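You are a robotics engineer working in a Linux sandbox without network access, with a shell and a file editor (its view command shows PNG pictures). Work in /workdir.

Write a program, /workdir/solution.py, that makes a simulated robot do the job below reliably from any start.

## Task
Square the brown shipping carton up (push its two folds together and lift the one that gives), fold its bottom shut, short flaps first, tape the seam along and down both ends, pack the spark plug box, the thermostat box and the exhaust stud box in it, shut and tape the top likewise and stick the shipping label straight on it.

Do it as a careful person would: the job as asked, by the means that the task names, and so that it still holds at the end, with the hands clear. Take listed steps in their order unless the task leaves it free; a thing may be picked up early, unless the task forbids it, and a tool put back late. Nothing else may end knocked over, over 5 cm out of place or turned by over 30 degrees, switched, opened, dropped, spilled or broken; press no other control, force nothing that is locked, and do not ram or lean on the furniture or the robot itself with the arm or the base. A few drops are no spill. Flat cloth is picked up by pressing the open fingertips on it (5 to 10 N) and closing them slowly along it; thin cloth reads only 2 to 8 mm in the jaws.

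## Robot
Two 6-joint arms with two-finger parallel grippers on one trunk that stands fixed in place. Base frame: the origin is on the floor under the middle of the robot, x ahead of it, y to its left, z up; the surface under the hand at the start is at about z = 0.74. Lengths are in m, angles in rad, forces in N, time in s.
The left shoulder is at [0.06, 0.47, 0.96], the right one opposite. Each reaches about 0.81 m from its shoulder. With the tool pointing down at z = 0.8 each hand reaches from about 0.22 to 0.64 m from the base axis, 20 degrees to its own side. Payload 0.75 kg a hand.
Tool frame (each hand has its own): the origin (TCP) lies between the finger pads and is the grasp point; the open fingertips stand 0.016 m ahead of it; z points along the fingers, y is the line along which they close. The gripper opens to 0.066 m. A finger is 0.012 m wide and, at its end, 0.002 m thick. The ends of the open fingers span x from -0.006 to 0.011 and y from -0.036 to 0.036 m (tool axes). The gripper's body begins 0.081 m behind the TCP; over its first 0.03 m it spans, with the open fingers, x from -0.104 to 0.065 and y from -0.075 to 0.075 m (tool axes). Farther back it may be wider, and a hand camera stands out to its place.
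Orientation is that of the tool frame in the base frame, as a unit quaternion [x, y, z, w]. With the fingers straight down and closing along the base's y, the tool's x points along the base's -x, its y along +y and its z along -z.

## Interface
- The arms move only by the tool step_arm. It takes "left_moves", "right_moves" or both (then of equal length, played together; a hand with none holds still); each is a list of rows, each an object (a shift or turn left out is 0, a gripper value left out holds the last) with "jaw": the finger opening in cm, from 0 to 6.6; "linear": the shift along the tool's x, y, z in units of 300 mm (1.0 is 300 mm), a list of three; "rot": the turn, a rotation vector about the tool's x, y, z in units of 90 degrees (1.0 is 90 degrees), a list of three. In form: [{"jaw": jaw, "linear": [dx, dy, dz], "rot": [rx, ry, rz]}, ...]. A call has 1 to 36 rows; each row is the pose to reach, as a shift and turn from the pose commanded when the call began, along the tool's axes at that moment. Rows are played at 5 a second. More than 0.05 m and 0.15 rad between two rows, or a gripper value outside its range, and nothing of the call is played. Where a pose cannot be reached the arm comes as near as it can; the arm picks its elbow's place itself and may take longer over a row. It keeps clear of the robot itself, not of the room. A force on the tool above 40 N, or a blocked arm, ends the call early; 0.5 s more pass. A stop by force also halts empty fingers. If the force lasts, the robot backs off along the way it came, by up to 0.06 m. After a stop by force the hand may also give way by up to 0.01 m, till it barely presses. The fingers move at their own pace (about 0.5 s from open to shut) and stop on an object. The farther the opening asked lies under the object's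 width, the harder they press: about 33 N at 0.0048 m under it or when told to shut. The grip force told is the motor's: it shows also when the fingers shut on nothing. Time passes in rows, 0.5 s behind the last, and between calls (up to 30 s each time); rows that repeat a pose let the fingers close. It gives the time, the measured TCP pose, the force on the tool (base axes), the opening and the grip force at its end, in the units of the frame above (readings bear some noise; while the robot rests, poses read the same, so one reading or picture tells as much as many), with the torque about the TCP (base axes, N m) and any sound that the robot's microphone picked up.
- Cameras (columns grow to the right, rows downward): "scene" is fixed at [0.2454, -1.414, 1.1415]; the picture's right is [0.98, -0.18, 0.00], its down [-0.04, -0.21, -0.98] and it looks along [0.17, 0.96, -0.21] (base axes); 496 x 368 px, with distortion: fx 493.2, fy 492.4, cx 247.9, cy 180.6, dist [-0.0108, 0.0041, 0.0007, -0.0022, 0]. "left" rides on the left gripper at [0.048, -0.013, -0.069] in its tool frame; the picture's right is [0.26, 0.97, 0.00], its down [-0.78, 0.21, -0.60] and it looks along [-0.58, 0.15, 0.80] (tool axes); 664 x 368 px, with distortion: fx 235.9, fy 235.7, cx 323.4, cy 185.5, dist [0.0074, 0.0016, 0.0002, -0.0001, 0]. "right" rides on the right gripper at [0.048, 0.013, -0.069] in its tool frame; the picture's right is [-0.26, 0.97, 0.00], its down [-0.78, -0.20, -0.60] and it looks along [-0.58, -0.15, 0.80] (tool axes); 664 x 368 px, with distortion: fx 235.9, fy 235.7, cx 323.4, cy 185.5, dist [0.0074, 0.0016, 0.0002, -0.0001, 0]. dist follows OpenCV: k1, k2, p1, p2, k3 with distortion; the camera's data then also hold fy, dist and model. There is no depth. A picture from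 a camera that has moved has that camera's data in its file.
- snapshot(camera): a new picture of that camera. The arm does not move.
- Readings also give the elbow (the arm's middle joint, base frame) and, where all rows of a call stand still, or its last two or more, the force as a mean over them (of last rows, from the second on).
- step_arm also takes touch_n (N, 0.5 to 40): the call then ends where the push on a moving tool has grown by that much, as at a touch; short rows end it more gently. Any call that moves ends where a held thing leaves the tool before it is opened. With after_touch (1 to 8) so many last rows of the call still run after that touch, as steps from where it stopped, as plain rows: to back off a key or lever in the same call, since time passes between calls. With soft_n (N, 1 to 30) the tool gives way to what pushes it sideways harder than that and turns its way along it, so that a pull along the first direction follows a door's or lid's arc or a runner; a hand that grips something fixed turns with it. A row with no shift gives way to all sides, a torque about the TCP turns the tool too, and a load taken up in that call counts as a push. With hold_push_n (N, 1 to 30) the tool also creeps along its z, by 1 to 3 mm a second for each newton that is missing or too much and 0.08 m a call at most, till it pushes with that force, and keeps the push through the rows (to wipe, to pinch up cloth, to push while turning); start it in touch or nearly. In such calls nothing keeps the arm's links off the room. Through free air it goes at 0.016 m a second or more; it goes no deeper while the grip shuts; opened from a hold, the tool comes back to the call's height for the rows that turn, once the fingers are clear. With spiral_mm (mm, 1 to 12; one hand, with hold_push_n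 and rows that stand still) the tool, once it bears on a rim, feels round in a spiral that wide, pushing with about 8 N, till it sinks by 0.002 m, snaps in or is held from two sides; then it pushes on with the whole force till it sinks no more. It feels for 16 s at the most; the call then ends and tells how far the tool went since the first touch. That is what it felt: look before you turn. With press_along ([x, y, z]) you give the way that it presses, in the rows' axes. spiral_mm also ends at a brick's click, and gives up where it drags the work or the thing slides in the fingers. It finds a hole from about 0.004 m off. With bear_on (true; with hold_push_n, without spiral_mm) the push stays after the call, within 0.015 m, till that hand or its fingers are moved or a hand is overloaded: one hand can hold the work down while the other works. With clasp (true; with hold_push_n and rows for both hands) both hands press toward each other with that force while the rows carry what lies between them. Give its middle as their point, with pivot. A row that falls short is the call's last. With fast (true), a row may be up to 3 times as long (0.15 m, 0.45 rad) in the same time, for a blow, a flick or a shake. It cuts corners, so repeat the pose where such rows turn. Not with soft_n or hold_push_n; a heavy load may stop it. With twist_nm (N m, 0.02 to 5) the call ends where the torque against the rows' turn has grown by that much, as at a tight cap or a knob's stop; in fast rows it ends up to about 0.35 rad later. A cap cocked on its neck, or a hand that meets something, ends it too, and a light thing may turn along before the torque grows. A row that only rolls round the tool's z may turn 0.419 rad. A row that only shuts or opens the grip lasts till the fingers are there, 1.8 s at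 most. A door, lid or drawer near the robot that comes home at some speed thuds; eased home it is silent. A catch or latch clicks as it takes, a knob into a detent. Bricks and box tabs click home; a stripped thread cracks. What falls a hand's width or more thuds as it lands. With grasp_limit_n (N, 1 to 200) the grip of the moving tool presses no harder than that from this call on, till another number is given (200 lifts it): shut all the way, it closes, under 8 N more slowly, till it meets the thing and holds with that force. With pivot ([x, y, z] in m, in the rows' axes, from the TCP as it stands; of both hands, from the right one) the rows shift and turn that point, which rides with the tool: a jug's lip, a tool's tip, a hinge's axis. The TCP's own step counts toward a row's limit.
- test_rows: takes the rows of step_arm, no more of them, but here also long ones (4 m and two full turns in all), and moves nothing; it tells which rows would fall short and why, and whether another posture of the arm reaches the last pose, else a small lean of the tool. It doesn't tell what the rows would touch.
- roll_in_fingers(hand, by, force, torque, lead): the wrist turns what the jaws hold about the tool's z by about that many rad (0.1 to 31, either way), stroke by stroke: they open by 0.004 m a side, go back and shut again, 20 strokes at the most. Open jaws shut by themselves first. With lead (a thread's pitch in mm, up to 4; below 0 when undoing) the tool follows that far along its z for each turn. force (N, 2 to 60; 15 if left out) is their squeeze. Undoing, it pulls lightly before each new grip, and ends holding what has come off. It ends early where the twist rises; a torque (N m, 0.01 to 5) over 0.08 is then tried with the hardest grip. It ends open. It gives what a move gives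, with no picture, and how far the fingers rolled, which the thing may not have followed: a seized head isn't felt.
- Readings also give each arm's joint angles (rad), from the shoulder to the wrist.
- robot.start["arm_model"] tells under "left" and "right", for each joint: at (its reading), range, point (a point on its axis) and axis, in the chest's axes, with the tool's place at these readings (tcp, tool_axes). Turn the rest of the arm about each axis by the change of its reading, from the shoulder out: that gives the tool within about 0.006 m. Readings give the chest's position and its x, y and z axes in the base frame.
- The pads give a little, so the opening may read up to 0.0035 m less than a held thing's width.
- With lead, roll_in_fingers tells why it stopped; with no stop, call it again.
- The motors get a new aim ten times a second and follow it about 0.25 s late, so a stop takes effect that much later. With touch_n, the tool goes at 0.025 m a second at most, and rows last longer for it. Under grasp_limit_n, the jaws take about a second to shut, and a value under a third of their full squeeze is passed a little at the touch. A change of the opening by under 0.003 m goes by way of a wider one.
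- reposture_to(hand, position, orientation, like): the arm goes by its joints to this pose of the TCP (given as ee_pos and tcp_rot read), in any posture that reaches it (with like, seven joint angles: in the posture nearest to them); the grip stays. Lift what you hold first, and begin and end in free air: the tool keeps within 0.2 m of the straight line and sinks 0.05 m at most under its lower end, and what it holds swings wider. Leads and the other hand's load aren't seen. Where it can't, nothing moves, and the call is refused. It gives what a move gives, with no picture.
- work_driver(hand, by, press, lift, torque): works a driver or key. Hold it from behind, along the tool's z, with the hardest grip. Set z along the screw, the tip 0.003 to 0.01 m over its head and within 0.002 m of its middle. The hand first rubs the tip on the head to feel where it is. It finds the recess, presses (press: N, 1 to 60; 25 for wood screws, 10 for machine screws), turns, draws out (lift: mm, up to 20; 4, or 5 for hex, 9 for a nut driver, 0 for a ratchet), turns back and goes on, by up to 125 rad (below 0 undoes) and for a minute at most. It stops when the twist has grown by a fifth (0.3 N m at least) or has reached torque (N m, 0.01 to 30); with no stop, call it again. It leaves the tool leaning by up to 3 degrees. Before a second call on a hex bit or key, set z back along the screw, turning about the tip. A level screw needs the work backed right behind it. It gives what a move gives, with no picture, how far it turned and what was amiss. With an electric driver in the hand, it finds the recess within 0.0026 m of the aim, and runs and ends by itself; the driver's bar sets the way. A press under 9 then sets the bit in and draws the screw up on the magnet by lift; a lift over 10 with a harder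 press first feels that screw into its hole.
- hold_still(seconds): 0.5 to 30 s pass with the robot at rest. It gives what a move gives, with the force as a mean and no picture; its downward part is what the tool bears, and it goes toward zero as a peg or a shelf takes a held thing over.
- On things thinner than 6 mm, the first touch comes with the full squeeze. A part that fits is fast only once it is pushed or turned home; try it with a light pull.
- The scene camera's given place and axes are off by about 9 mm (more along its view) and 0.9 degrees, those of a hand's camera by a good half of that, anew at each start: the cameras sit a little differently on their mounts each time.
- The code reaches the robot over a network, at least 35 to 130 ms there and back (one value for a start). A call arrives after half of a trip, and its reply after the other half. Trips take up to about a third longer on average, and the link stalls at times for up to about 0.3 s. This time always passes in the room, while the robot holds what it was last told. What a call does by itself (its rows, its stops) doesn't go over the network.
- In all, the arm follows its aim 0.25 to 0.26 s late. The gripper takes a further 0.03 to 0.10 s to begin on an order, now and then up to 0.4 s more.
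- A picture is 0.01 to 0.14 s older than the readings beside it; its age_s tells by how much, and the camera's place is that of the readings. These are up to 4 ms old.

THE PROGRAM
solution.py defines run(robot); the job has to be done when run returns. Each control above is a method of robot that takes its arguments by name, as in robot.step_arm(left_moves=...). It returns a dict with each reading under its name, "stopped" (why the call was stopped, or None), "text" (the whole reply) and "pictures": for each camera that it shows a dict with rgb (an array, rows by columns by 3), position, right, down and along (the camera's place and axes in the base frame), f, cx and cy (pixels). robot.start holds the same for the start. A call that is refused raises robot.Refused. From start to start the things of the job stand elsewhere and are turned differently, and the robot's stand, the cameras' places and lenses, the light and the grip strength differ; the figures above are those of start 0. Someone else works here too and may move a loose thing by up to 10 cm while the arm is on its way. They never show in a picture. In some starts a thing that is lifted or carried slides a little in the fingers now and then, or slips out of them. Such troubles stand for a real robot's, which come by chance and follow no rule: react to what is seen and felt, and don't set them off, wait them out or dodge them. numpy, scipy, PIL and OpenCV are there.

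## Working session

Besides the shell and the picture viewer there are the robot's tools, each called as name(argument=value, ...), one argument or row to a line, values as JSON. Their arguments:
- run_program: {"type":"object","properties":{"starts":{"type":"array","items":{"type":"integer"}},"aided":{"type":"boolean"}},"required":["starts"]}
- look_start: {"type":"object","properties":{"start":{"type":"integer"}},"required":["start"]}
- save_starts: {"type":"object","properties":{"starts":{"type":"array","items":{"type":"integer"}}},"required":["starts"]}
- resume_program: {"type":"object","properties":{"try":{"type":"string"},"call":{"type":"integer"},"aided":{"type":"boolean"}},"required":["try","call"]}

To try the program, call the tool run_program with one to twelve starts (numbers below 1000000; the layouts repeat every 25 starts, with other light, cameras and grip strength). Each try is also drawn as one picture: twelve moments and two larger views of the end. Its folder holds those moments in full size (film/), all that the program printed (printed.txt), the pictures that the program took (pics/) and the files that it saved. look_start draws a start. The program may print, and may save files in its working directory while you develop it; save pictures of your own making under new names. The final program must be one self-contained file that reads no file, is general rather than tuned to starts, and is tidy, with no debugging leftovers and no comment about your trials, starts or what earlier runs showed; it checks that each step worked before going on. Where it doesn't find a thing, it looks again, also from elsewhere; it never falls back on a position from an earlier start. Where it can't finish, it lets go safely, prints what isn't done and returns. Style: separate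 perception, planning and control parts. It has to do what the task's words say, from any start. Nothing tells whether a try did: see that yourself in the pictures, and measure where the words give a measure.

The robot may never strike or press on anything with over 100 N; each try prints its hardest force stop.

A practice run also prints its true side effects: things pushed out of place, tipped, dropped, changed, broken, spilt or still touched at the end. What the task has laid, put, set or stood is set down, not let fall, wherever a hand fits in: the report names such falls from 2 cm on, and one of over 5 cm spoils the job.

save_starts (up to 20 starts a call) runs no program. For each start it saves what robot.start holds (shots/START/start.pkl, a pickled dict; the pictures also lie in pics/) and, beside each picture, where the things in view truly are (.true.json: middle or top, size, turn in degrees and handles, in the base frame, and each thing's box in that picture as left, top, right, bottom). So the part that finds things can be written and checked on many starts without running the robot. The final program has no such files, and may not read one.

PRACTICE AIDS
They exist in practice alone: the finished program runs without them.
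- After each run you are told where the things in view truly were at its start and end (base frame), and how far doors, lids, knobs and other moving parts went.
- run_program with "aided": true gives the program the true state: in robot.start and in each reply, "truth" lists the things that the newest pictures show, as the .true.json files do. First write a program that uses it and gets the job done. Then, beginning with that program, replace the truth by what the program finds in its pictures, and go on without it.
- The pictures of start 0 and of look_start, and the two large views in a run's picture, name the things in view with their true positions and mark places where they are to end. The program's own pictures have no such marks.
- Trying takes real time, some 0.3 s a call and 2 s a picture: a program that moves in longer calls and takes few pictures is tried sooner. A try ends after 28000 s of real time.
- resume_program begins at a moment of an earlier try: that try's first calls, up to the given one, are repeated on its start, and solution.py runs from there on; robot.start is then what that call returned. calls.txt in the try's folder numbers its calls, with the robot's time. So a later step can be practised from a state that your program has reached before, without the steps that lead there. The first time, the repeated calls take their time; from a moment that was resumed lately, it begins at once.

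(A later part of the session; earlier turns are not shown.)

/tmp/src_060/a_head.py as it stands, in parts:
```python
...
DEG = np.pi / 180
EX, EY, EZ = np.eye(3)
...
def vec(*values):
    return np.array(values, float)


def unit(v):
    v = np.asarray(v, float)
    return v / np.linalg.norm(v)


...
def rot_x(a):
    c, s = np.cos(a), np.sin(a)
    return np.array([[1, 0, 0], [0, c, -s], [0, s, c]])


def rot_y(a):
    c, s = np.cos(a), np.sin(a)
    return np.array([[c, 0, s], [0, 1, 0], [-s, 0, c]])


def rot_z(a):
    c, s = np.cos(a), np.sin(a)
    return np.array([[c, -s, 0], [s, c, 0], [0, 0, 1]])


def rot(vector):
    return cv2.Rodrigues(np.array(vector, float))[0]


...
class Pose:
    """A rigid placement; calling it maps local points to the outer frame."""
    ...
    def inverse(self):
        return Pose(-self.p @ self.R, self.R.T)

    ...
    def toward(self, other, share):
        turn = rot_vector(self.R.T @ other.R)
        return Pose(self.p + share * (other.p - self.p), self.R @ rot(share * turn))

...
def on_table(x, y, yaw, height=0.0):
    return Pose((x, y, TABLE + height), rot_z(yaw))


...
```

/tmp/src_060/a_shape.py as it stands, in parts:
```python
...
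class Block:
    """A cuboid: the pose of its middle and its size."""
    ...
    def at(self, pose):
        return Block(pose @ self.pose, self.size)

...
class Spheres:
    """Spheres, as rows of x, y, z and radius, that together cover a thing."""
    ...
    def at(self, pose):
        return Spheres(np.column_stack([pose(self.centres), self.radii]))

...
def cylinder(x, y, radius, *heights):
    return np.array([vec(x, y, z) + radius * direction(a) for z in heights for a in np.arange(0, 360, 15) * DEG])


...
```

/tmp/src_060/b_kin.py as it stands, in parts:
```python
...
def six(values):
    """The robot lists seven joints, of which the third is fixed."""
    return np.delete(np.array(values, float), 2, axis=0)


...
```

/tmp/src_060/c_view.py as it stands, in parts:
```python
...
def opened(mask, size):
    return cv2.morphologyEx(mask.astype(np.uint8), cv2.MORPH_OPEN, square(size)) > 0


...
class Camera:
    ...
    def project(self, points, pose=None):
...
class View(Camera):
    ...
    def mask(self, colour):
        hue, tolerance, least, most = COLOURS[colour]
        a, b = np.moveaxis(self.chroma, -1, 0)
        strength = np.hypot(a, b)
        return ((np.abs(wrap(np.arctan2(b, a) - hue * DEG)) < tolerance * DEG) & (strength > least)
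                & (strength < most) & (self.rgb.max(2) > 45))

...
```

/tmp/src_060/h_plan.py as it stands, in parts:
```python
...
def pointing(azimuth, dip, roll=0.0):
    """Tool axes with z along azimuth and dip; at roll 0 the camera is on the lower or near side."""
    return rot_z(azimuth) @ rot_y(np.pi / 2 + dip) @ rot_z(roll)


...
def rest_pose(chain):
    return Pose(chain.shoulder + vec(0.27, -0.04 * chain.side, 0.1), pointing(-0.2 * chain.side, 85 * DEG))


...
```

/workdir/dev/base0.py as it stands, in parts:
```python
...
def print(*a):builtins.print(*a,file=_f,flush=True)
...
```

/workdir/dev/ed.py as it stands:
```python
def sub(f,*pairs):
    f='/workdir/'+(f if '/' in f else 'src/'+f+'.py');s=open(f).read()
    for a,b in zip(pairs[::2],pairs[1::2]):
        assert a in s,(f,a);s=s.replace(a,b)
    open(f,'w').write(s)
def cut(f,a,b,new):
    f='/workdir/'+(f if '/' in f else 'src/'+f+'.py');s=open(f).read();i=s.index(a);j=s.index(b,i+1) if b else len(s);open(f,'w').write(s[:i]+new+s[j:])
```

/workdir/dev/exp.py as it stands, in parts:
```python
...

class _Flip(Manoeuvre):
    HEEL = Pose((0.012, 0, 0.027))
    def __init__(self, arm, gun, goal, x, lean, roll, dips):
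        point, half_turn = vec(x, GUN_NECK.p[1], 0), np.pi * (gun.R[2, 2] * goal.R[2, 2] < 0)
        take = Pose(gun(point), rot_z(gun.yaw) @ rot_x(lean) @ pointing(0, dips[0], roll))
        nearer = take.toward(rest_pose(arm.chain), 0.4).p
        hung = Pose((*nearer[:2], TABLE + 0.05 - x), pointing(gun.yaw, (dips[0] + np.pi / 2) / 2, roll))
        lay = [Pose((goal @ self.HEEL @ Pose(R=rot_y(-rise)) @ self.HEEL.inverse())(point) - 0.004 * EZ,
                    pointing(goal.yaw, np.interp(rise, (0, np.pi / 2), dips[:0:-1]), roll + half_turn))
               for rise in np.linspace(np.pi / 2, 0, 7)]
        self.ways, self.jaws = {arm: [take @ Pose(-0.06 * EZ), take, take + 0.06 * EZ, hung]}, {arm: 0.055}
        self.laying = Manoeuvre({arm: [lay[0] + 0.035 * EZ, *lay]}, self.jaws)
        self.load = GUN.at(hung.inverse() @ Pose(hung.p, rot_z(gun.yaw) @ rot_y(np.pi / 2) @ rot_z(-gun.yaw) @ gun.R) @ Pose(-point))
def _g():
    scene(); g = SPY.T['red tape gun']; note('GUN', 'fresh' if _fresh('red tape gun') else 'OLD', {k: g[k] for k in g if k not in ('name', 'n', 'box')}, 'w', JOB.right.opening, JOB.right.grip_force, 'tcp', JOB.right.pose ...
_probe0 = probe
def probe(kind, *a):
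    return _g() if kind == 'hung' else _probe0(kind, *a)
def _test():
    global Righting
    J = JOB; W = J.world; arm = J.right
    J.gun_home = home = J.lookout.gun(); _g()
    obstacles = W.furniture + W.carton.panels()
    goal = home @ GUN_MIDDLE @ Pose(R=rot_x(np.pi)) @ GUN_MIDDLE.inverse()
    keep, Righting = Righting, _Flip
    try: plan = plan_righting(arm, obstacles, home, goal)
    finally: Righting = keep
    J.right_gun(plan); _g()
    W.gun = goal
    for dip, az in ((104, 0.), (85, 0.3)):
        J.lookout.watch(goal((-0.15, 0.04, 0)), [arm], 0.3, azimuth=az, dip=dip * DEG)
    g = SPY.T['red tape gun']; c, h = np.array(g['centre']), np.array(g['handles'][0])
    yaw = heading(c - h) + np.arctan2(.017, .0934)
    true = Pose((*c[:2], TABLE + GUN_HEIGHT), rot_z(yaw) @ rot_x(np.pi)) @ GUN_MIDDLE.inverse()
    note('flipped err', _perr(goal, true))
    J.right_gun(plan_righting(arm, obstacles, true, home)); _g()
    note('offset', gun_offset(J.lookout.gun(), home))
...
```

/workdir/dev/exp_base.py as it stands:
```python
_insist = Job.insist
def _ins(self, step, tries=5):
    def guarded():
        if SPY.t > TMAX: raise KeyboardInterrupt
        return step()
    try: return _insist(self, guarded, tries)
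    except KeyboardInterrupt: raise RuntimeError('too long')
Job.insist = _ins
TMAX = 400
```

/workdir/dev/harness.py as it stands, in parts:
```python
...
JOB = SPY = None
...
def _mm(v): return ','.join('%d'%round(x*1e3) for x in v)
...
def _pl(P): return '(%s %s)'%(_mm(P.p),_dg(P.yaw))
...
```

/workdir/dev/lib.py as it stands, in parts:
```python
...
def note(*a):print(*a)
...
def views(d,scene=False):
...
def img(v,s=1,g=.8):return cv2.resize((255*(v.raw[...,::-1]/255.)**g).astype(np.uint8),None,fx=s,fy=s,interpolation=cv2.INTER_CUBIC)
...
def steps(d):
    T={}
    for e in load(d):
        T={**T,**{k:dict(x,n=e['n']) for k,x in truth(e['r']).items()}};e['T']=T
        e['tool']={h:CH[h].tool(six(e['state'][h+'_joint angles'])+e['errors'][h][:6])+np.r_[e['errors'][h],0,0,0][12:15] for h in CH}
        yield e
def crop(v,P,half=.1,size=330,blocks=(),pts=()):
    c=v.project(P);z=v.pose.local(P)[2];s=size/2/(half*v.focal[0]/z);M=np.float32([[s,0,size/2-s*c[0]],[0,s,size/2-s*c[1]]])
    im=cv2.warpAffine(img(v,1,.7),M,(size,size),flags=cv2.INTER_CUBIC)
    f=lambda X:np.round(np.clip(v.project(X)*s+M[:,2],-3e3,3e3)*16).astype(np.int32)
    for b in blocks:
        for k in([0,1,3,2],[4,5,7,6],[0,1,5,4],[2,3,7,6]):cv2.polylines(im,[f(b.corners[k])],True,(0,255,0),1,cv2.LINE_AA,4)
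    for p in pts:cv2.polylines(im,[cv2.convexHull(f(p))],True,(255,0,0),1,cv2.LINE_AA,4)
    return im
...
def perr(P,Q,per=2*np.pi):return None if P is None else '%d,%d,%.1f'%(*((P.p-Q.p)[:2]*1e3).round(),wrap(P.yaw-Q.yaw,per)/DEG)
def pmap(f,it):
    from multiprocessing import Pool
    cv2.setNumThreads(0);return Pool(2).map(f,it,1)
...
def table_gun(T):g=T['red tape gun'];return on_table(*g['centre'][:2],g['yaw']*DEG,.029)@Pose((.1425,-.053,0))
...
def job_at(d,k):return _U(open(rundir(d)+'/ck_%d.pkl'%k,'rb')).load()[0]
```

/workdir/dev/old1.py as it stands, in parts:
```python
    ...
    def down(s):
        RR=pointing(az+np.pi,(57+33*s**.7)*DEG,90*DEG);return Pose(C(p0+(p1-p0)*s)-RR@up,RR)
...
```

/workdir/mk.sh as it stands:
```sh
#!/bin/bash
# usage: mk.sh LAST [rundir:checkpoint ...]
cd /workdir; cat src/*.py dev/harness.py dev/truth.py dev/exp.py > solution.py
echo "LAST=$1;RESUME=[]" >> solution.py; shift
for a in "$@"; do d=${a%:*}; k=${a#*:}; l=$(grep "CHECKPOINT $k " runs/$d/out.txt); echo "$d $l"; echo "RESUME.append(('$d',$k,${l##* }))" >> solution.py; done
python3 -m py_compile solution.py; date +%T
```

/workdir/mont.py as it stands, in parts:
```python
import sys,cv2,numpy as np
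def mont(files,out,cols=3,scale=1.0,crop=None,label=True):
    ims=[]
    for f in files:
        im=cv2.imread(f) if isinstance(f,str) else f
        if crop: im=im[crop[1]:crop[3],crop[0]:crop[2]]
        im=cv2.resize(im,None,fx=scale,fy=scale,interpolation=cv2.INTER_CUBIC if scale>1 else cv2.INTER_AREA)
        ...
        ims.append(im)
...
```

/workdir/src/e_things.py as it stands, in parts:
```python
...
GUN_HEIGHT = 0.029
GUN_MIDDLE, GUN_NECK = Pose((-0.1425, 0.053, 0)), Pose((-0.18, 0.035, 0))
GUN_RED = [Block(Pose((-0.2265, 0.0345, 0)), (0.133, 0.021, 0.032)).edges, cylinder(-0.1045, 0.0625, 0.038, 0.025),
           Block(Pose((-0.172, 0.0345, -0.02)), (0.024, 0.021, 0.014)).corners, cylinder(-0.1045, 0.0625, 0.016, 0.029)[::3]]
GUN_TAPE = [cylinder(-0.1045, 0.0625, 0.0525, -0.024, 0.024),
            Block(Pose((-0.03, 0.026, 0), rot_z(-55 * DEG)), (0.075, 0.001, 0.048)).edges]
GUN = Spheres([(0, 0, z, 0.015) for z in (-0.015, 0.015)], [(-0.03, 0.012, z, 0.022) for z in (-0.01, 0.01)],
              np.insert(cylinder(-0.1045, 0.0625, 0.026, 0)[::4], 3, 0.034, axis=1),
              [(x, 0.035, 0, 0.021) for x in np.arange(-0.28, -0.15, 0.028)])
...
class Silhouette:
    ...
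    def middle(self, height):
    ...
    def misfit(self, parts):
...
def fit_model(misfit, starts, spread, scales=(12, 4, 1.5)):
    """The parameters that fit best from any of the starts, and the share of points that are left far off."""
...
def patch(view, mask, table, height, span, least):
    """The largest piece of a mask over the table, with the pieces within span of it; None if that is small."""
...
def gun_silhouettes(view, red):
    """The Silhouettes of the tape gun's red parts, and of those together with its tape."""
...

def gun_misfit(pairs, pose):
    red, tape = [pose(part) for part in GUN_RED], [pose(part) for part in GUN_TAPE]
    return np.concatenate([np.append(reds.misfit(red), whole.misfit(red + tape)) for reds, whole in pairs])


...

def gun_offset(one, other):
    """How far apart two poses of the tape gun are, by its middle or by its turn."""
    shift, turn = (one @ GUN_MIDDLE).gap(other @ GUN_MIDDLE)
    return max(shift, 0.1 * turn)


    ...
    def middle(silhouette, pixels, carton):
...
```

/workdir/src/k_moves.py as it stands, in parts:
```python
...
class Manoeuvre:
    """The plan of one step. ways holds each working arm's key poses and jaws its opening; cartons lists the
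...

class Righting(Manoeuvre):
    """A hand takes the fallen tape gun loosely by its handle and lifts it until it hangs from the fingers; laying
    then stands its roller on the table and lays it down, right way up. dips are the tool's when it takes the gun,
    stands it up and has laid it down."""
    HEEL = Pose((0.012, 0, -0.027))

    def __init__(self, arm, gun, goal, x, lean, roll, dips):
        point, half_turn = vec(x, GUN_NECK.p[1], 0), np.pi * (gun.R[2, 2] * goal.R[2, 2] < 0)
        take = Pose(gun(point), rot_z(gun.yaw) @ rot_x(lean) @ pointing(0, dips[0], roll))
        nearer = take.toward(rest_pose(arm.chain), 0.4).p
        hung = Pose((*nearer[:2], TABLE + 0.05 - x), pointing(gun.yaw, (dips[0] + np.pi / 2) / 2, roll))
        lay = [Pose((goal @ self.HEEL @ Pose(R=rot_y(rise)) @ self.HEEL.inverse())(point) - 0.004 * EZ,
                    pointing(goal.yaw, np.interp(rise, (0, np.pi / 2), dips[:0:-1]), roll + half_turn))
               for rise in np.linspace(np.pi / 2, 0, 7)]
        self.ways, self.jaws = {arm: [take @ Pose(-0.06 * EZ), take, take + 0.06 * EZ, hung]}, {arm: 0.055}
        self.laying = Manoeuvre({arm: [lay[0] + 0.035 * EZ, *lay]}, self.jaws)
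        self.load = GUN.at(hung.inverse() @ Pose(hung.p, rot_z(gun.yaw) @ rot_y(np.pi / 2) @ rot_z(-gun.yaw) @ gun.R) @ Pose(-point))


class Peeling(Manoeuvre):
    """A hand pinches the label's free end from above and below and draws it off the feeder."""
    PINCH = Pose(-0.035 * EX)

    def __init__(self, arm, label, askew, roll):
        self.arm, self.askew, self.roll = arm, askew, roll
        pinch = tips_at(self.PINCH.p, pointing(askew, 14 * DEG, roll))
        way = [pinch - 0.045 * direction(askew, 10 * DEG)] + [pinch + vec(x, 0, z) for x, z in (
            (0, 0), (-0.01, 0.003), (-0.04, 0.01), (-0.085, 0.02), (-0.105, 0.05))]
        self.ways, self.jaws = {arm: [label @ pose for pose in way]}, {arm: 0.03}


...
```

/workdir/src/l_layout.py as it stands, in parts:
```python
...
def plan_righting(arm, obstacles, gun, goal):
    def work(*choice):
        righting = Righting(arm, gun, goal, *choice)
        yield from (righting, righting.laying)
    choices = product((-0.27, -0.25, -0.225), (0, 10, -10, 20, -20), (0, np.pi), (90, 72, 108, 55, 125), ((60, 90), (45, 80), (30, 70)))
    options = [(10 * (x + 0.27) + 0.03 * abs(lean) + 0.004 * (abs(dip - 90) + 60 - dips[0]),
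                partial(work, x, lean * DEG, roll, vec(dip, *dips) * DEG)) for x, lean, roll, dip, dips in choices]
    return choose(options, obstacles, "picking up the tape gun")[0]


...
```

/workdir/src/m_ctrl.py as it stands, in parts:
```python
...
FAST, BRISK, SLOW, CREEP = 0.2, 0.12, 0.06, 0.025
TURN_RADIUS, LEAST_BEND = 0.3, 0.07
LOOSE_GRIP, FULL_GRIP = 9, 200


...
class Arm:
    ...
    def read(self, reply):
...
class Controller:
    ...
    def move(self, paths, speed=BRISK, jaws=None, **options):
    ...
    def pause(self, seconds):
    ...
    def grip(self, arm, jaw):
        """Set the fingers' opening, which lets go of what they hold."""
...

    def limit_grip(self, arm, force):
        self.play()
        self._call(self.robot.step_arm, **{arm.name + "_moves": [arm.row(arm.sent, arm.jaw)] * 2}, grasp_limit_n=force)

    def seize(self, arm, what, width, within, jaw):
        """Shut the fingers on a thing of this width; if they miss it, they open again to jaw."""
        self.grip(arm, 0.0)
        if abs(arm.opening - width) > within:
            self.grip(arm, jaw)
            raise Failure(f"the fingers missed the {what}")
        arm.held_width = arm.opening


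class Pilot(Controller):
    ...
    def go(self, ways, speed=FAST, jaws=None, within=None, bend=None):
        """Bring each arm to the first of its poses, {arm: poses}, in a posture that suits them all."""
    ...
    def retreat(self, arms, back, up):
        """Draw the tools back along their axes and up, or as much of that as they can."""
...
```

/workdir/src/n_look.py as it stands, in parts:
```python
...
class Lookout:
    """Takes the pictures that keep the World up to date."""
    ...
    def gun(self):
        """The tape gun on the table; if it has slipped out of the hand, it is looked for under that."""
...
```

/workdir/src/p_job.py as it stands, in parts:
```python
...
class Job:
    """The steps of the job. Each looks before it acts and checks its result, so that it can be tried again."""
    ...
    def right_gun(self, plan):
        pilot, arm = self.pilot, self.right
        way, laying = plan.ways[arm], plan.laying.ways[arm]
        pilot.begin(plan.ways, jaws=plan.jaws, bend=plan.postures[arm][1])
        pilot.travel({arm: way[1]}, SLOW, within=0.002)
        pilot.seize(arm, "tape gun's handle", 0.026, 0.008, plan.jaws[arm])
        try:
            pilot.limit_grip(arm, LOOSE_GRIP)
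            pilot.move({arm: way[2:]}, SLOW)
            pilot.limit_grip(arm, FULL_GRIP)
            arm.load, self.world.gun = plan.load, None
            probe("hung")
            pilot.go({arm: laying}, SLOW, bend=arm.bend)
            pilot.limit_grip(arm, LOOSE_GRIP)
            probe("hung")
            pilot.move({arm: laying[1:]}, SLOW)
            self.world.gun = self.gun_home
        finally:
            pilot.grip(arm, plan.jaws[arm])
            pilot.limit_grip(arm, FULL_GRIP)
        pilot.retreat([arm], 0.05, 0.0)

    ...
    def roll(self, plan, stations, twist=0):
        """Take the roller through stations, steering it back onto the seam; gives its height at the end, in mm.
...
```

```bash
cd /workdir; export OMP_NUM_THREADS=1; cat > /tmp/a.py <<'EOF'
exec(open('/workdir/dev/lib.py').read())
V=views('063',True)
ims=[]
for v in V:
    print(v.n,v.chain.name)
    if v.chain.name=='scene': ims.append(cv2.resize(img(v)[60:330,130:490],None,fx=1.4,fy=1.4))
cv2.imwrite('v/a.png',np.vstack([np.hstack(ims[:2]),np.hstack(ims[2:4])]))
for e in steps('063'):
    s=e['state'];print(e['n'],e['kind'],e['tool']['right'].p,s['right_wrist_force'],s['right_gripper_width'],s['right_grasp_force'],np.round(six(s['right_joint angles'])/DEG),e['r'].get('heard',''))
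print(e['T']['red tape gun'])
EOF
python3 /tmp/a.py
```

```text
158 right
159 scene
168 scene
173 scene
177 scene
178 left
179 right
157 step_arm [ 0.463  -0.5292  0.9903] [-18.6, 2.3, -5.1] 0.066 0.0 [-6. 19. 79. -5. 95. -5.] 
158 snapshot [ 0.463  -0.5292  0.9903] [-18.6, 2.3, -5.1] 0.066 0.0 [-6. 19. 79. -5. 95. -5.] 
159 snapshot [ 0.463  -0.5292  0.9903] [-18.6, 2.3, -5.1] 0.066 0.0 [-6. 19. 79. -5. 95. -5.] 
160 step_arm [ 0.331  -0.5748  0.8303] [13.7, -3.5, -5.0] 0.055 0.0 [-20.   5. 133.  -3.  41. 151.] 
161 step_arm [ 0.3309 -0.5753  0.7715] [3.3, 0.3, 6.0] 0.055 0.1 [-20.  16. 135.  -3.  28. 151.] 
162 step_arm [ 0.3302 -0.5759  0.7701] [4.5, -2.1, 5.0] 0.055 0.1 [-20.  16. 135.  -4.  28. 152.] 
163 step_arm [ 0.3268 -0.5746  0.7686] [3.0, -0.8, 4.5] 0.055 0.0 [-20.  17. 135.  -4.  29. 152.] 
164 step_arm [ 0.3258 -0.5746  0.7678] [9.0, -1.1, 3.5] 0.0217 21.4 [-20.  17. 135.  -4.  28. 152.] 
165 step_arm [ 0.326  -0.5747  0.7678] [8.5, -2.0, 5.4] 0.022 8.9 [-20.  17. 135.  -4.  28. 152.] 
166 step_arm [ 0.3284 -0.524   1.0583] [0.5, -1.7, -13.9] 0.022 8.4 [ -9. -17. 108.  -5.  88. 164.] 
167 step_arm [ 0.3282 -0.524   1.0583] [2.2, -2.0, -12.6] 0.0217 21.3 [ -9. -17. 108.  -5.  88. 164.] 
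168 snapshot [ 0.3282 -0.524   1.0583] [2.2, -2.0, -12.6] 0.0217 21.3 [ -9. -17. 108.  -5.  88. 164.] 
169 step_arm [ 0.4654 -0.5186  1.0637] [-16.2, 2.0, -11.4] 0.0217 20.8 [-6.  1. 89. -2. 77. 87.] 
170 step_arm [ 0.5978 -0.5036  1.0513] [-21.2, 0.7, -11.0] 0.0217 21.0 [-4. 19. 70.  1. 66.  7.] 
171 step_arm [ 0.626  -0.4978  1.0462] [-21.4, 1.5, -10.1] 0.0217 20.3 [ -3.  23.  66.   2.  63. -12.] 
172 step_arm [ 0.6264 -0.4979  1.0464] [-21.2, 0.1, -10.6] 0.022 8.7 [ -3.  23.  66.   2.  63. -12.] 
173 snapshot [ 0.6264 -0.4979  1.0464] [-21.2, 0.1, -10.6] 0.022 8.7 [ -3.  23.  66.   2.  63. -12.] 
174 step_arm [ 0.3874 -0.5392  0.927 ] [-5.6, 1.7, -5.8] 0.054 6.9 [-13.  -7. 127.   2.  46. -21.] 
175 step_arm [ 0.3882 -0.5389  0.9283] [-5.5, 0.5, -4.0] 0.0553 0.3 [-13.  -7. 126.   2.  46. -21.] 
176 step_arm [ 0.3882 -0.5389  0.9283] [-4.8, -1.0, -2.5] 0.0553 0.0 [-13.  -7. 126.   2.  46. -21.] 
177 snapshot [ 0.3882 -0.5389  0.9283] [-4.8, -1.0, -2.5] 0.0553 0.0 [-13.  -7. 126.   2.  46. -21.] 
178 snapshot [ 0.3882 -0.5389  0.9283] [-4.8, -1.0, -2.5] 0.0553 0.0 [-13.  -7. 126.   2.  46. -21.] 
179 snapshot [ 0.3882 -0.5389  0.9283] [-4.8, -1.0, -2.5] 0.0553 0.0 [-13.  -7. 126.   2.  46. -21.] 
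{'name': 'red tape gun', 'centre': [0.371, -0.448, 0.823], 'size': [0.307, 0.125, 0.058], 'yaw': 92.0, 'tilt': 90, 'foot_top_z': [0.682, 0.965], 'handles': [[0.373, -0.513, 0.893]], 'n': 179}
```

View /workdir/v/a.png

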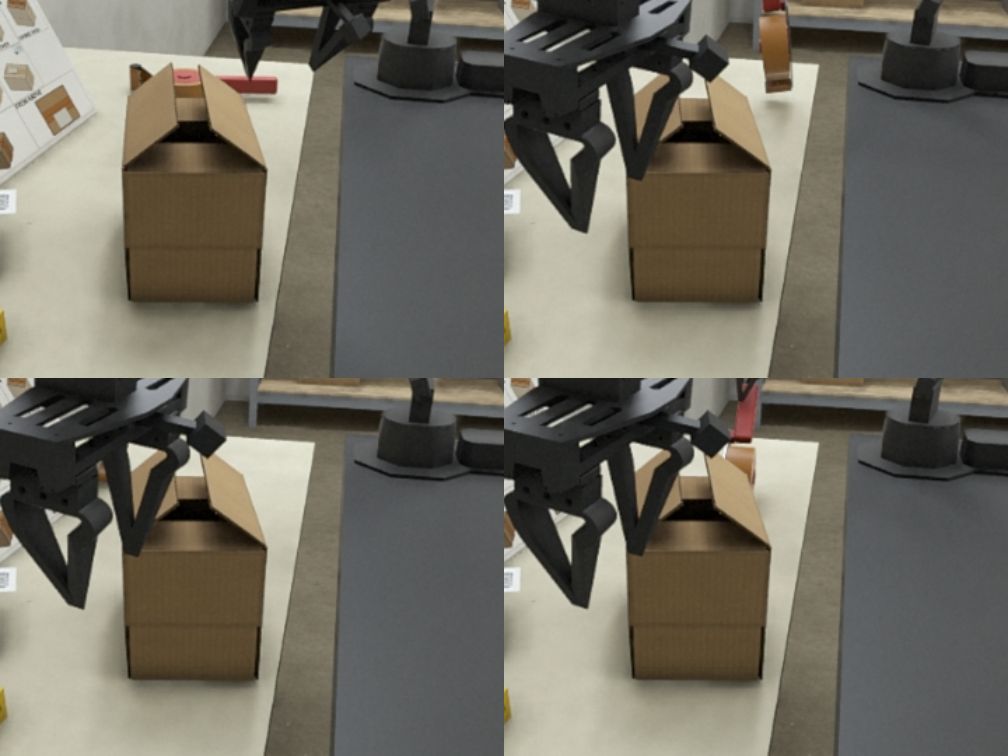

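```bash
cd /workdir; export OMP_NUM_THREADS=1; cat > /tmp/e.py <<'EOF'
exec(open('/workdir/dev/ed.py').read())
cut('k_moves','class Righting','class Peeling','''class Righting(Manoeuvre):
    """A hand takes the fallen tape gun by the rear of its handle and lifts it until it hangs from the fingers. Laying
    then drags its nose over the table, so that it trips and comes to lie right way up. dips are the tool's when it
    takes the gun, when it begins to drag it and when it has laid it down."""
    DRAG = (0.275, 0.165, 0.105, 0.045, 0, 0)
    SINK = (-0.018, 0, 0.008, 0.03, 0.065, 0.13)

    def __init__(self, arm, gun, goal, x, lean, roll, dips):
        point, hanging = vec(x, GUN_NECK.p[1], 0), 0.014 - x - GUN_HEIGHT
        take = Pose(gun(point), rot_z(gun.yaw) @ rot_x(lean) @ pointing(0, dips[0], roll))
        nearer = take.toward(rest_pose(arm.chain), 0.4).p
        hung = Pose((*nearer[:2], take.p[2] + hanging + 0.04), pointing(gun.yaw, (dips[0] + np.pi / 2) / 2, roll))
        roll += np.pi * (gun.R[2, 2] * goal.R[2, 2] < 0)
        lay = [Pose(goal(point + ahead * EX) + (hanging - sink) * EZ, pointing(goal.yaw, np.interp(sink, (0.03, hanging), dips[1:]), roll))
               for ahead, sink in [*zip(self.DRAG, self.SINK), (0, hanging)]]
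        self.ways, self.jaws = {arm: [take @ Pose(-0.06 * EZ), take, take + 0.06 * EZ, hung]}, {arm: 0.055}
        self.laying = Manoeuvre({arm: lay}, self.jaws)
        self.load = GUN.at(hung.inverse() @ Pose(hung.p, rot_z(gun.yaw) @ rot_y(np.pi / 2) @ rot_z(-gun.yaw) @ gun.R) @ Pose(-point))


''')
sub('l_layout','product((-0.27, -0.25, -0.225), (0, 10, -10, 20, -20), (0, np.pi), (90, 72, 108, 55, 125), ((60, 90), (45, 80), (30, 70)))','product((-0.225, -0.25), (0, 10, -10, 20, -20), (0, np.pi), (90, 72, 108, 55, 125), ((45, 90), (45, 75), (30, 60)))',
 '10 * (x + 0.27) + 0.03 * abs(lean) + 0.004 * (abs(dip - 90) + 60 - dips[0])','-10 * (x + 0.225) + 0.03 * abs(lean) + 0.004 * abs(dip - 72)')
cut('m_ctrl','    def limit_grip','    def seize','')
sub('m_ctrl','LOOSE_GRIP, FULL_GRIP = 9, 200\n','')
cut('p_job','        try:\n            pilot.limit_grip(arm, LOOSE','        pilot.retreat([arm], 0.05, 0.0)','''        try:
            pilot.move({arm: way[2:]}, SLOW)
            arm.load, self.world.gun = plan.load, None
            probe("hung")
            pilot.go({arm: laying}, SLOW, within=0.002, bend=arm.bend)
            for pose in laying[1:]:
                probe("hung")
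                pilot.move({arm: pose}, SLOW)
            probe("hung")
            self.world.gun = self.gun_home
        finally:
            pilot.grip(arm, plan.jaws[arm])
''')
cut('dev/exp.py','class _Flip','def _g','')
sub('dev/exp.py','''    keep, Righting = Righting, _Flip
    try: plan = plan_righting(arm, obstacles, home, goal)
    finally: Righting = keep
''','    plan = plan_righting(arm, obstacles, home, goal)\n',
"{k: g[k] for k in g if k not in ('name', 'n', 'box')}","_mm(g['handles'][0]), _mm(np.subtract(g['centre'], g['handles'][0])), g['yaw'], g['tilt'], g['foot_top_z']")
EOF
python3 /tmp/e.py; ./mk.sh 5 056_start27:4
```

```text
056_start27 [156 292s] CHECKPOINT 4 292.0
07:53:33
```

resume_program(
  try="056_start27",
  call=156,
  aided=true,
)

```text
start 27: the program ran to its end; ended at 411 s after 67 calls; force stops 0; side effects: none; picture: runs/064_start27/film.png
truly, at the start (base frame, m): brown shipping carton middle [0.416, -0.079, 0.742], turned -101.0 degrees; spark plug box middle [0.552, 0.275, 0.76], turned 171.0 degrees; brown shipping carton inside top [0.372, -0.07, 0.818], turned -101.0 degrees; thermostat box middle [0.351, 0.173, 0.76], turned 173.0 degrees; exhaust stud box middle [0.495, 0.115, 0.755], turned 145.0 degrees; shipping label middle [0.627, 0.085, 0.815], turned -66.0 degrees; brown shipping carton back bottom flap middle [0.299, -0.208, 0.751], turned to 0.0 degrees (shut 90.0, open 0.0); brown shipping carton front bottom flap middle [0.329, -0.061, 0.742], turned to 0.0 degrees (shut 90.0, open 0.0); brown shipping carton left bottom flap middle [0.34, -0.028, 0.748], turned to 0.0 degrees (shut 90.0, open 0.0); brown shipping carton back wall middle [0.387, -0.226, 0.751], turned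 to 178.0 degrees (shut 90.0, open 0.0); brown shipping carton left wall middle [0.423, -0.044, 0.748], turned to 2.0 degrees (shut 90.0, open 0.0); brown shipping carton back top flap middle [0.474, -0.243, 0.751], turned to 0.0 degrees (shut 90.0, open 0.0); brown shipping carton front top flap middle [0.503, -0.096, 0.742], turned to 0.0 degrees (shut 90.0, open 0.0); brown shipping carton left top flap middle [0.506, -0.061, 0.748], turned to 0.0 degrees (shut 90.0, open 0.0); label feeder middle [0.657, 0.099, 0.777], turned -66.0 degrees
truly, at the end (base frame, m): brown shipping carton middle [0.29, 0.001, 0.866], turned -75.0 degrees; spark plug box middle [0.552, 0.275, 0.76], turned 171.0 degrees; brown shipping carton inside top [0.364, 0.021, 0.911], turned -75.0 degrees; thermostat box middle [0.371, 0.376, 0.76], turned 179.0 degrees; exhaust stud box middle [0.504, 0.391, 0.755], turned 90.0 degrees; shipping label middle [0.627, 0.085, 0.815], turned -66.0 degrees; red tape gun middle [0.47, -0.535, 0.769], turned 9.0 degrees; brown shipping carton left wall middle [0.336, 0.126, 0.866], turned to 87.7 degrees (shut 90.0, open 0.0); brown shipping carton left bottom flap middle [0.345, 0.089, 0.913], turned to 90.7 degrees (shut 90.0, open 0.0); brown shipping carton left top flap middle [0.336, 0.126, 0.782], turned to 0.0 degrees (shut 90.0, open 0.0); brown shipping carton back bottom flap middle [0.411, 0.027, 0.941], turned to 50.7 degrees (shut 90.0, open 0.0); brown shipping carton front bottom flap middle [0.319, 0.009, 0.941], turned to 52.2 degrees (shut 90.0, open 0.0)
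truly, parts that move: brown shipping carton back bottom flap turns from 90 (shut) to 0 (open) degrees: 0 at the start, 0 to 50.7 on the way, 50.7 at the end; brown shipping carton front bottom flap turns from 90 (shut) to 0 (open) degrees: 0 at the start, 0 to 52.2 on the way, 52.2 at the end; brown shipping carton left bottom flap turns from 90 (shut) to 0 (open) degrees: 0 at the start, 0 to 90.7 on the way, 90.7 at the end; brown shipping carton back wall turns from 90 (shut) to 0 (open) degrees: 178 at the start, 92.3 to 178 on the way, 92.3 at the end; brown shipping carton left wall turns from 90 (shut) to 0 (open) degrees: 2 at the start, 2 to 87.7 on the way, 87.7 at the end; brown shipping carton back top flap turns from 90 (shut) to 0 (open) degrees: 0 at the start, 0 to 0 on the way, 0 at the end; brown shipping carton front top flap turns from 90 (shut) to 0 (open) degrees: 0 at the start, -0.4 to 0 on the way, -0.4 at the end; brown shipping carton left top flap turns from 90 (shut) to 0 (open) degrees: 0 at the start, 0 to 0 on the way, 0 at the end
ok 5
```

```bash
cd /workdir; cut -c1-200 runs/064*/out.txt
```

```text
[158 296s] gun err -4,-3,-0.7
[159 296s] GUN fresh 365,-569,769 89,33,0 10.0 0 [0.74, 0.798] w 0.066 0.0 tcp [0.463 -0.5292 0.9903]
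[166 313s] GUN fresh 368,-516,1020 13,20,-92 12.0 80 [0.772, 1.085] w 0.0217 18.7 tcp [0.3549 -0.5171 1.0156]
[173 334s] GUN fresh 627,-489,989 36,-10,-87 12.0 111 [0.747, 1.057] w 0.0217 18.4 tcp [0.6359 -0.4885 0.9931]
[175 337s] GUN fresh 521,-512,975 36,-10,-87 12.0 112 [0.733, 1.042] w 0.0217 19.1 tcp [0.5299 -0.5111 0.9782]
[177 339s] GUN fresh 462,-522,971 41,-9,-86 12.0 115 [0.732, 1.039] w 0.022 18.8 tcp [0.4715 -0.5203 0.9753]
[179 341s] GUN fresh 402,-531,944 60,-7,-74 10.0 129 [0.731, 1.01] w 0.0217 18.3 tcp [0.4124 -0.529 0.9521]
[181 343s] GUN fresh 356,-537,903 76,-4,-56 10.0 143 [0.731, 0.963] w 0.022 19.0 tcp [0.3676 -0.5351 0.9161]
[183 346s] GUN fresh 354,-533,832 91,-2,-27 10.0 163 [0.732, 0.878] w 0.022 18.9 tcp [0.3685 -0.5322 0.8523]
[185 348s] GUN fresh 359,-534,761 95,-2,6 9.0 176 [0.728, 0.807] w 0.022 18.5 tcp [0.3739 -0.5325 0.7806]
[188 351s] GUN fresh 359,-533,761 95,-2,6 9.0 176 [0.727, 0.808] w 0.0548 0.0 tcp [0.369 -0.5321 0.8222]
[192 355s] flipped err -4,-2,0.2
[198 366s] GUN fresh 351,-495,1011 25,-13,-91 10.0 104 [0.764, 1.076] w 0.0217 21.3 tcp [0.3511 -0.4942 1.0169]
[205 386s] GUN fresh 645,-523,991 34,24,-85 11.0 66 [0.753, 1.059] w 0.0217 20.8 tcp [0.6412 -0.5248 0.9936]
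[207 390s] GUN fresh 537,-538,973 34,25,-85 12.0 66 [0.734, 1.041] w 0.0217 20.7 tcp [0.5332 -0.5393 0.9753]
[209 392s] GUN fresh 478,-549,971 35,24,-84 11.0 65 [0.734, 1.039] w 0.0217 21.0 tcp [0.4745 -0.5499 0.974 ]
[211 394s] GUN fresh 418,-558,945 56,27,-72 10.0 51 [0.734, 1.011] w 0.0217 20.8 tcp [0.4151 -0.5584 0.9495]
[213 396s] GUN fresh 375,-565,909 71,30,-57 10.0 37 [0.736, 0.969] w 0.0217 20.7 tcp [0.3723 -0.565 0.9156]
[215 398s] GUN fresh 377,-566,841 85,31,-28 9.0 18 [0.738, 0.888] w 0.0217 20.8 tcp [0.374 -0.567 0.8524]
[217 401s] GUN fresh 382,-566,763 90,32,10 9.0 6 [0.728, 0.818] w 0.0217 20.9 tcp [0.3792 -0.568 0.7779]
[220 404s] GUN fresh 380,-567,769 90,32,0 9.0 0 [0.74, 0.798] w 0.0548 0.1 tcp [0.3473 -0.5685 0.8138]
[222 409s] gun err -1,1,0.3
[222 409s] offset 0.018717975468117588
[222 409s] DONE test cpu 2 07:56:13
[223 411s] CHECKPOINT 5 410.7
```

```bash
cd /workdir; export OMP_NUM_THREADS=1; cat > /tmp/a.py <<'EOF'
exec(open('/workdir/dev/lib.py').read())
V=views('064')
ims=[]
for v in V:
    g=v.T['red tape gun'];print(v.n,v.chain.name,g['centre'],g['handles'],g['yaw'],g['tilt'])
    c,h=np.array(g['centre']),np.array(g['handles'][0])
    R=rot_z(g['yaw']*DEG)@(rot_x(np.pi) if g['tilt']>90 else np.eye(3))
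    a=R@unit((.0934,.017,0));R=rot(np.cross(a,unit(c-h)))@R
    G=Pose(c,R)@GUN_MIDDLE.inverse()
    ims.append(crop(v,c,.19,600,pts=[G(p) for p in GUN_RED+GUN_TAPE]))
cv2.imwrite('v/a.png',np.hstack(ims[:3]))
EOF
python3 /tmp/a.py
```

```text
158 right [0.454, -0.536, 0.769] [[0.365, -0.569, 0.769]] 10.0 0
190 right [0.454, -0.535, 0.767] [[0.359, -0.533, 0.761]] 9.0 176
192 right [0.454, -0.535, 0.767] [[0.359, -0.533, 0.761]] 9.0 176
222 right [0.47, -0.535, 0.769] [[0.38, -0.567, 0.769]] 9.0 0
```

View /workdir/v/a.png

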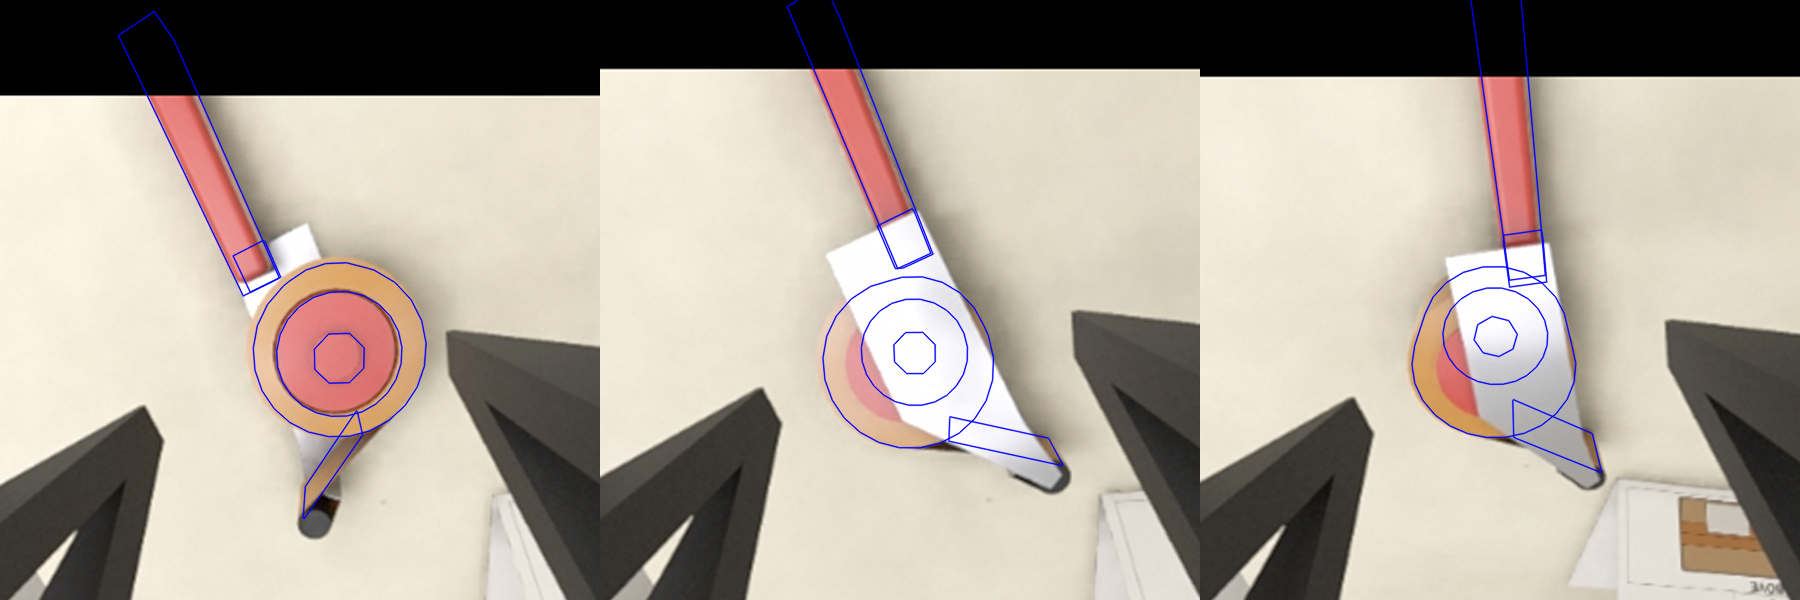

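```bash
cd /workdir; export OMP_NUM_THREADS=1; cat > /tmp/e.py <<'EOF'
exec(open('/workdir/dev/ed.py').read())
sub('e_things','GUN = Spheres([(0, 0, z','''# From its other side, a plate hides all but the rear of the handle and a part of the roll.
GUN_UPSIDE_DOWN = GUN_MIDDLE @ Pose(-0.002 * EZ, rot_y(-4 * DEG) @ rot_x(np.pi)) @ GUN_MIDDLE.inverse()
GUN_BACK_RED = [Block(Pose((-0.239, 0.0345, 0)), (0.108, 0.021, 0.032)).edges, cylinder(-0.1045, 0.0625, 0.038, -0.025)[2:11]]
GUN_BACK_TAPE = [GUN_TAPE[0][GUN_TAPE[0][:, 1] > 0.08]]
GUN = Spheres([(0, 0, z''')
cut('e_things','def gun_misfit','def gun_offset','''def gun_misfit(pairs, pose, red=GUN_RED, tape=GUN_TAPE):
    red, tape = [pose(part) for part in red], [pose(part) for part in tape]
    return np.concatenate([np.append(reds.misfit(red), whole.misfit(red + tape)) for reds, whole in pairs])


def find_gun(views, table):
    """The pose of the tape gun where it lies on the table, on either side; or None."""
    reds = [(view, patch(view, opened(view.mask("red"), 3), table, 0.045, 0.3, 0.001)) for view in views]
    pairs = [gun_silhouettes(view, red) for view, red in reds if red is not None]
    if not pairs:
        return None
    starts = [(*pairs[0][0].middle(0.045)[:2], yaw) for yaw in np.arange(-2, 4)]
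    for side, *parts in ((Pose(), GUN_RED, GUN_TAPE), (GUN_UPSIDE_DOWN, GUN_BACK_RED, GUN_BACK_TAPE)):
        def pose(place):
            return on_table(*place, GUN_HEIGHT) @ Pose((0.17, -0.045, 0)) @ side
        place, off = fit_model(lambda place: gun_misfit(pairs, pose(place), *parts), starts, vec(0.05, 0.05, 1))
        note("gun off", round(off, 3))
        if off < 0.15:
            return pose(place)
    return None


''')
EOF
python3 /tmp/e.py; cat > /tmp/a.py <<'EOF'
exec(open('/workdir/dev/lib.py').read())
V=views('064');J=job_at('056_start27',4)
ims=[]
for v in V:
    g=v.T['red tape gun'];G=find_gun([v],J.world.table)
    print(v.n,g['centre'],g['yaw'],g['tilt'],G and ((G@GUN_MIDDLE).p,G.yaw/DEG,G.R[2,2]))
    im=img(v);im[v.pale_mask]//=2;im[v.mask('red')]=(0,0,255);im[v.mask('tape')]=(0,255,255)
    if G:
        for p in (GUN_RED+GUN_TAPE if G.R[2,2]>0 else GUN_BACK_RED+GUN_BACK_TAPE):cv2.polylines(im,[cv2.convexHull(v.project(G(p)).astype(np.int32))],True,(255,0,0))
    ims.append(im)
cv2.imwrite('v/a.png',np.hstack(ims[1:3]))
EOF
python3 /tmp/a.py
```

```text
gun off 0.028
158 [0.454, -0.536, 0.769] 10.0 0 (array([ 0.4505, -0.5376,  0.769 ]), np.float64(9.281961450892213), np.float64(1.0))
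gun off 0.189
gun off 0.003
190 [0.454, -0.535, 0.767] 9.0 176 (array([ 0.4511, -0.5373,  0.767 ]), np.float64(9.231680295909305), np.float64(-0.9975640502598242))
gun off 0.243
gun off 0.047
192 [0.454, -0.535, 0.767] 9.0 176 (array([ 0.4607, -0.5337,  0.767 ]), np.float64(10.278137974303034), np.float64(-0.9975640502598242))
gun off 0.034
222 [0.47, -0.535, 0.769] 9.0 0 (array([ 0.469, -0.535,  0.769]), np.float64(9.252049770246503), np.float64(1.0))
```

View /workdir/v/a.png

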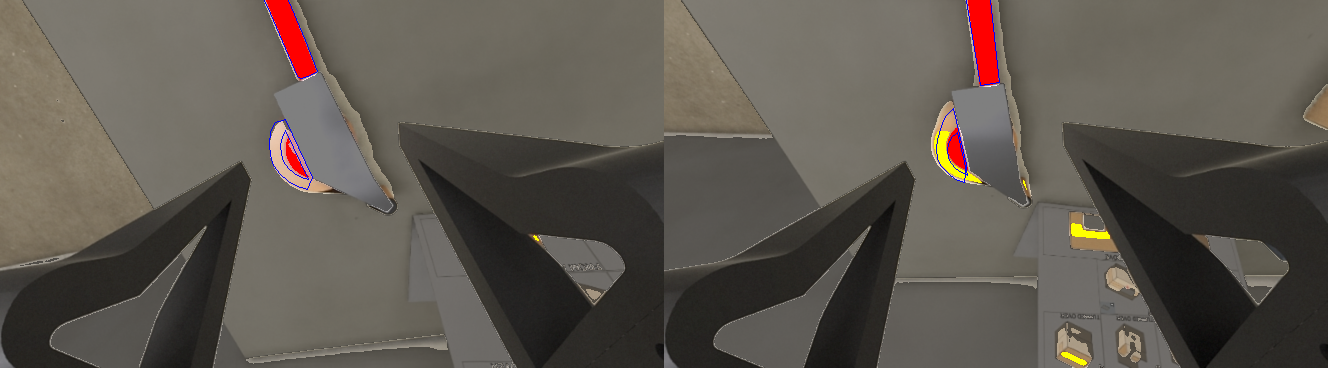

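```bash
cd /workdir; export OMP_NUM_THREADS=1; cat > /tmp/e.py <<'EOF'
exec(open('/workdir/dev/ed.py').read())
cut('e_things','    starts = [(*pairs[0][0]','def gun_offset','''    starts = [(*pairs[0][0].middle(0.045)[:2], yaw) for yaw in np.arange(-2, 4)]

    def fit(side, *parts):
        def pose(place):
            return on_table(*place, GUN_HEIGHT) @ Pose((0.17, -0.045, 0)) @ side
        best, share = fit_model(lambda place: gun_misfit(pairs, pose(place), *parts), starts, vec(0.05, 0.05, 1))
        return share, pose(best)
    off, gun = min(fit(Pose()), fit(GUN_UPSIDE_DOWN, GUN_BACK_RED, GUN_BACK_TAPE), key=lambda found: found[0])
    return gun if off < 0.15 else None


''')
cut('p_job','            probe("hung")\n            pilot.go({arm: laying}','            self.world.gun = self.gun_home\n        finally','''            pilot.go({arm: laying}, SLOW, within=0.002, bend=arm.bend)
            pilot.move({arm: laying[1:]}, SLOW)
''')
EOF
python3 /tmp/e.py; cat > /tmp/a.py <<'EOF'
exec(open('/workdir/dev/lib.py').read())
def f(d):
    V=views(d);J=job_at(d,0);o=[]
    for v in V:
        g=v.T.get('red tape gun')
        if v.chain.name=='right' and g and g['n']==v.n and g['tilt']==0 and np.linalg.norm(v.pose.p[:2]-g['centre'][:2])<.14 and .95<v.pose.p[2]<1.11:
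            t=time.time();G=find_gun([v],J.world.table);o.append('%s%s'%(perr(G,table_gun(v.T)),'FLIP' if G and G.R[2,2]<0 else ''))
    return d,o,round(time.time()-t,1)
for r in pmap(f,['054','055_start26','055_start28','056_start25','056_start27','060_start29','060_start30']):print(r)
EOF
python3 /tmp/a.py
cp dev/exp_base.py dev/exp.py; sed -i 's/^TMAX = .*/TMAX = 600/' dev/exp.py; cat >> dev/exp.py <<'EOF'
_gih = Lookout.gun_in_hand
def _drop(self, plan):
    Lookout.gun_in_hand = _gih
    arm = self.right; arm.jaw = 0.04; self.pilot.pause(1.0); arm.jaw = 0; self.pilot.pause(1.0)
    return _gih(self, plan)
Lookout.gun_in_hand = _drop
_ts = Job.tape_seam
def _tape(self):
    self.gun_home = self.gun_home or self.world.gun
    return _ts(self)
Job.tape_seam = _tape
_probe0 = probe
def probe(kind, *a):
    if kind == 'gun': g = SPY.T['red tape gun']; note('GUN', g['centre'], g['yaw'], g['tilt'], 'seen', _pl(JOB.world.gun @ GUN_MIDDLE), JOB.world.gun.R[2, 2].round(1))
    else: _probe0(kind, *a)
EOF
./mk.sh 5 056_start27:4
```

```text
056_start27 [156 292s] CHECKPOINT 4 292.0
07:57:30multiprocessing.pool.RemoteTraceback: 
"""
Traceback (most recent call last):
  File "/tmp/a.py", line 3, in f
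    V=views(d);J=job_at(d,0);o=[]
                 ~~~~~~^^^^^
  File "<string>", line 75, in job_at
FileNotFoundError: [Errno 2] No such file or directory: '/workdir/runs/054_start19/ck_0.pkl'
"""

The above exception was the direct cause of the following exception:

Traceback (most recent call last):
  File "/tmp/a.py", line 9, in <module>
    for r in pmap(f,['054','055_start26','055_start28','056_start25','056_start27','060_start29','060_start30']):print(r)
             ~~~~^^^^^^^^^^^^^^^^^^^^^^^^^^^^^^^^^^^^^^^^^^^^^^^^^^^^^^^^^^^^^^^^^^^^^^^^^^^^^^^^^^^^^^^^^^^^^^^
  File "<string>", line 63, in pmap
FileNotFoundError: [Errno 2] No such file or directory: '/workdir/runs/054_start19/ck_0.pkl'
```

```bash
cd /workdir; export OMP_NUM_THREADS=1; sed -i "s/'054',//" /tmp/a.py; python3 /tmp/a.py 2>&1 | tail -8
```

```text
('055_start26', ['None', '-2,1,0.1', '-3,0,-0.2', '-4,1,-0.0', '-2,1,0.1', '-4,-1,-0.5', '-4,-1,-0.3', '-3,1,0.1', 'None'], 0.0)
('055_start28', ['None', '-423,-29,-173.1', '-2,-2,-0.5', '-3,-2,-0.5', '-4,-2,-0.4', '-3,-3,-0.7'], 0.6)
('056_start25', ['None', '0,-1,-0.2', '-2,-1,-0.4', '0,2,0.3', '-2,-1,-0.2', '-1,-1,-0.3'], 0.5)
('056_start27', ['None', 'None', '0,2,0.5', '-4,-3,-0.7', '0,-3,-0.6', '-3,-3,-0.8', '-2,-2,-0.6', '-2,-1,-0.3', '-1,-2,-0.2', '-1,-1,-0.1', '0,-3,-0.7', '-1,-3,-0.5', '-1,-6,-1.2'], 0.6)
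('060_start29', ['None', 'None', '-179,151,142.1', '-2,2,0.1', '-2,1,-0.2', '-3,1,-0.3', '-3,1,-0.3', '-3,-1,-0.8', '-2,0,-0.6', '-2,-1,-0.8', '-2,0,-0.8', '-2,0,-0.7', '-3,-1,-0.9', '-3,-1,-0.6', '-1,1,-0.1', '-1,0,-0.5', '-4,-1,-0.7', '-1,0,-0.5', '-2,0,-0.4', '-2,1,0.0', '-3,2,0.2', '0,0,-0.3', '0,2,0.5', '0,1,0.1'], 0.5)
('060_start30', ['None', '13,207,29.3FLIP', '0,1,0.5', '-3,-3,-0.3', '0,-1,-0.1', '-3,-2,-0.2', '-1,-3,-0.6', '-3,-2,-0.5', '-3,-1,0.0', '0,0,0.1', '-3,-1,-0.2', '-2,-1,-0.3', '-1,-1,-0.1', '-3,-1,-0.1', '1,2,0.6', '-2,1,0.2', '0,-1,-0.2'], 0.6)
```

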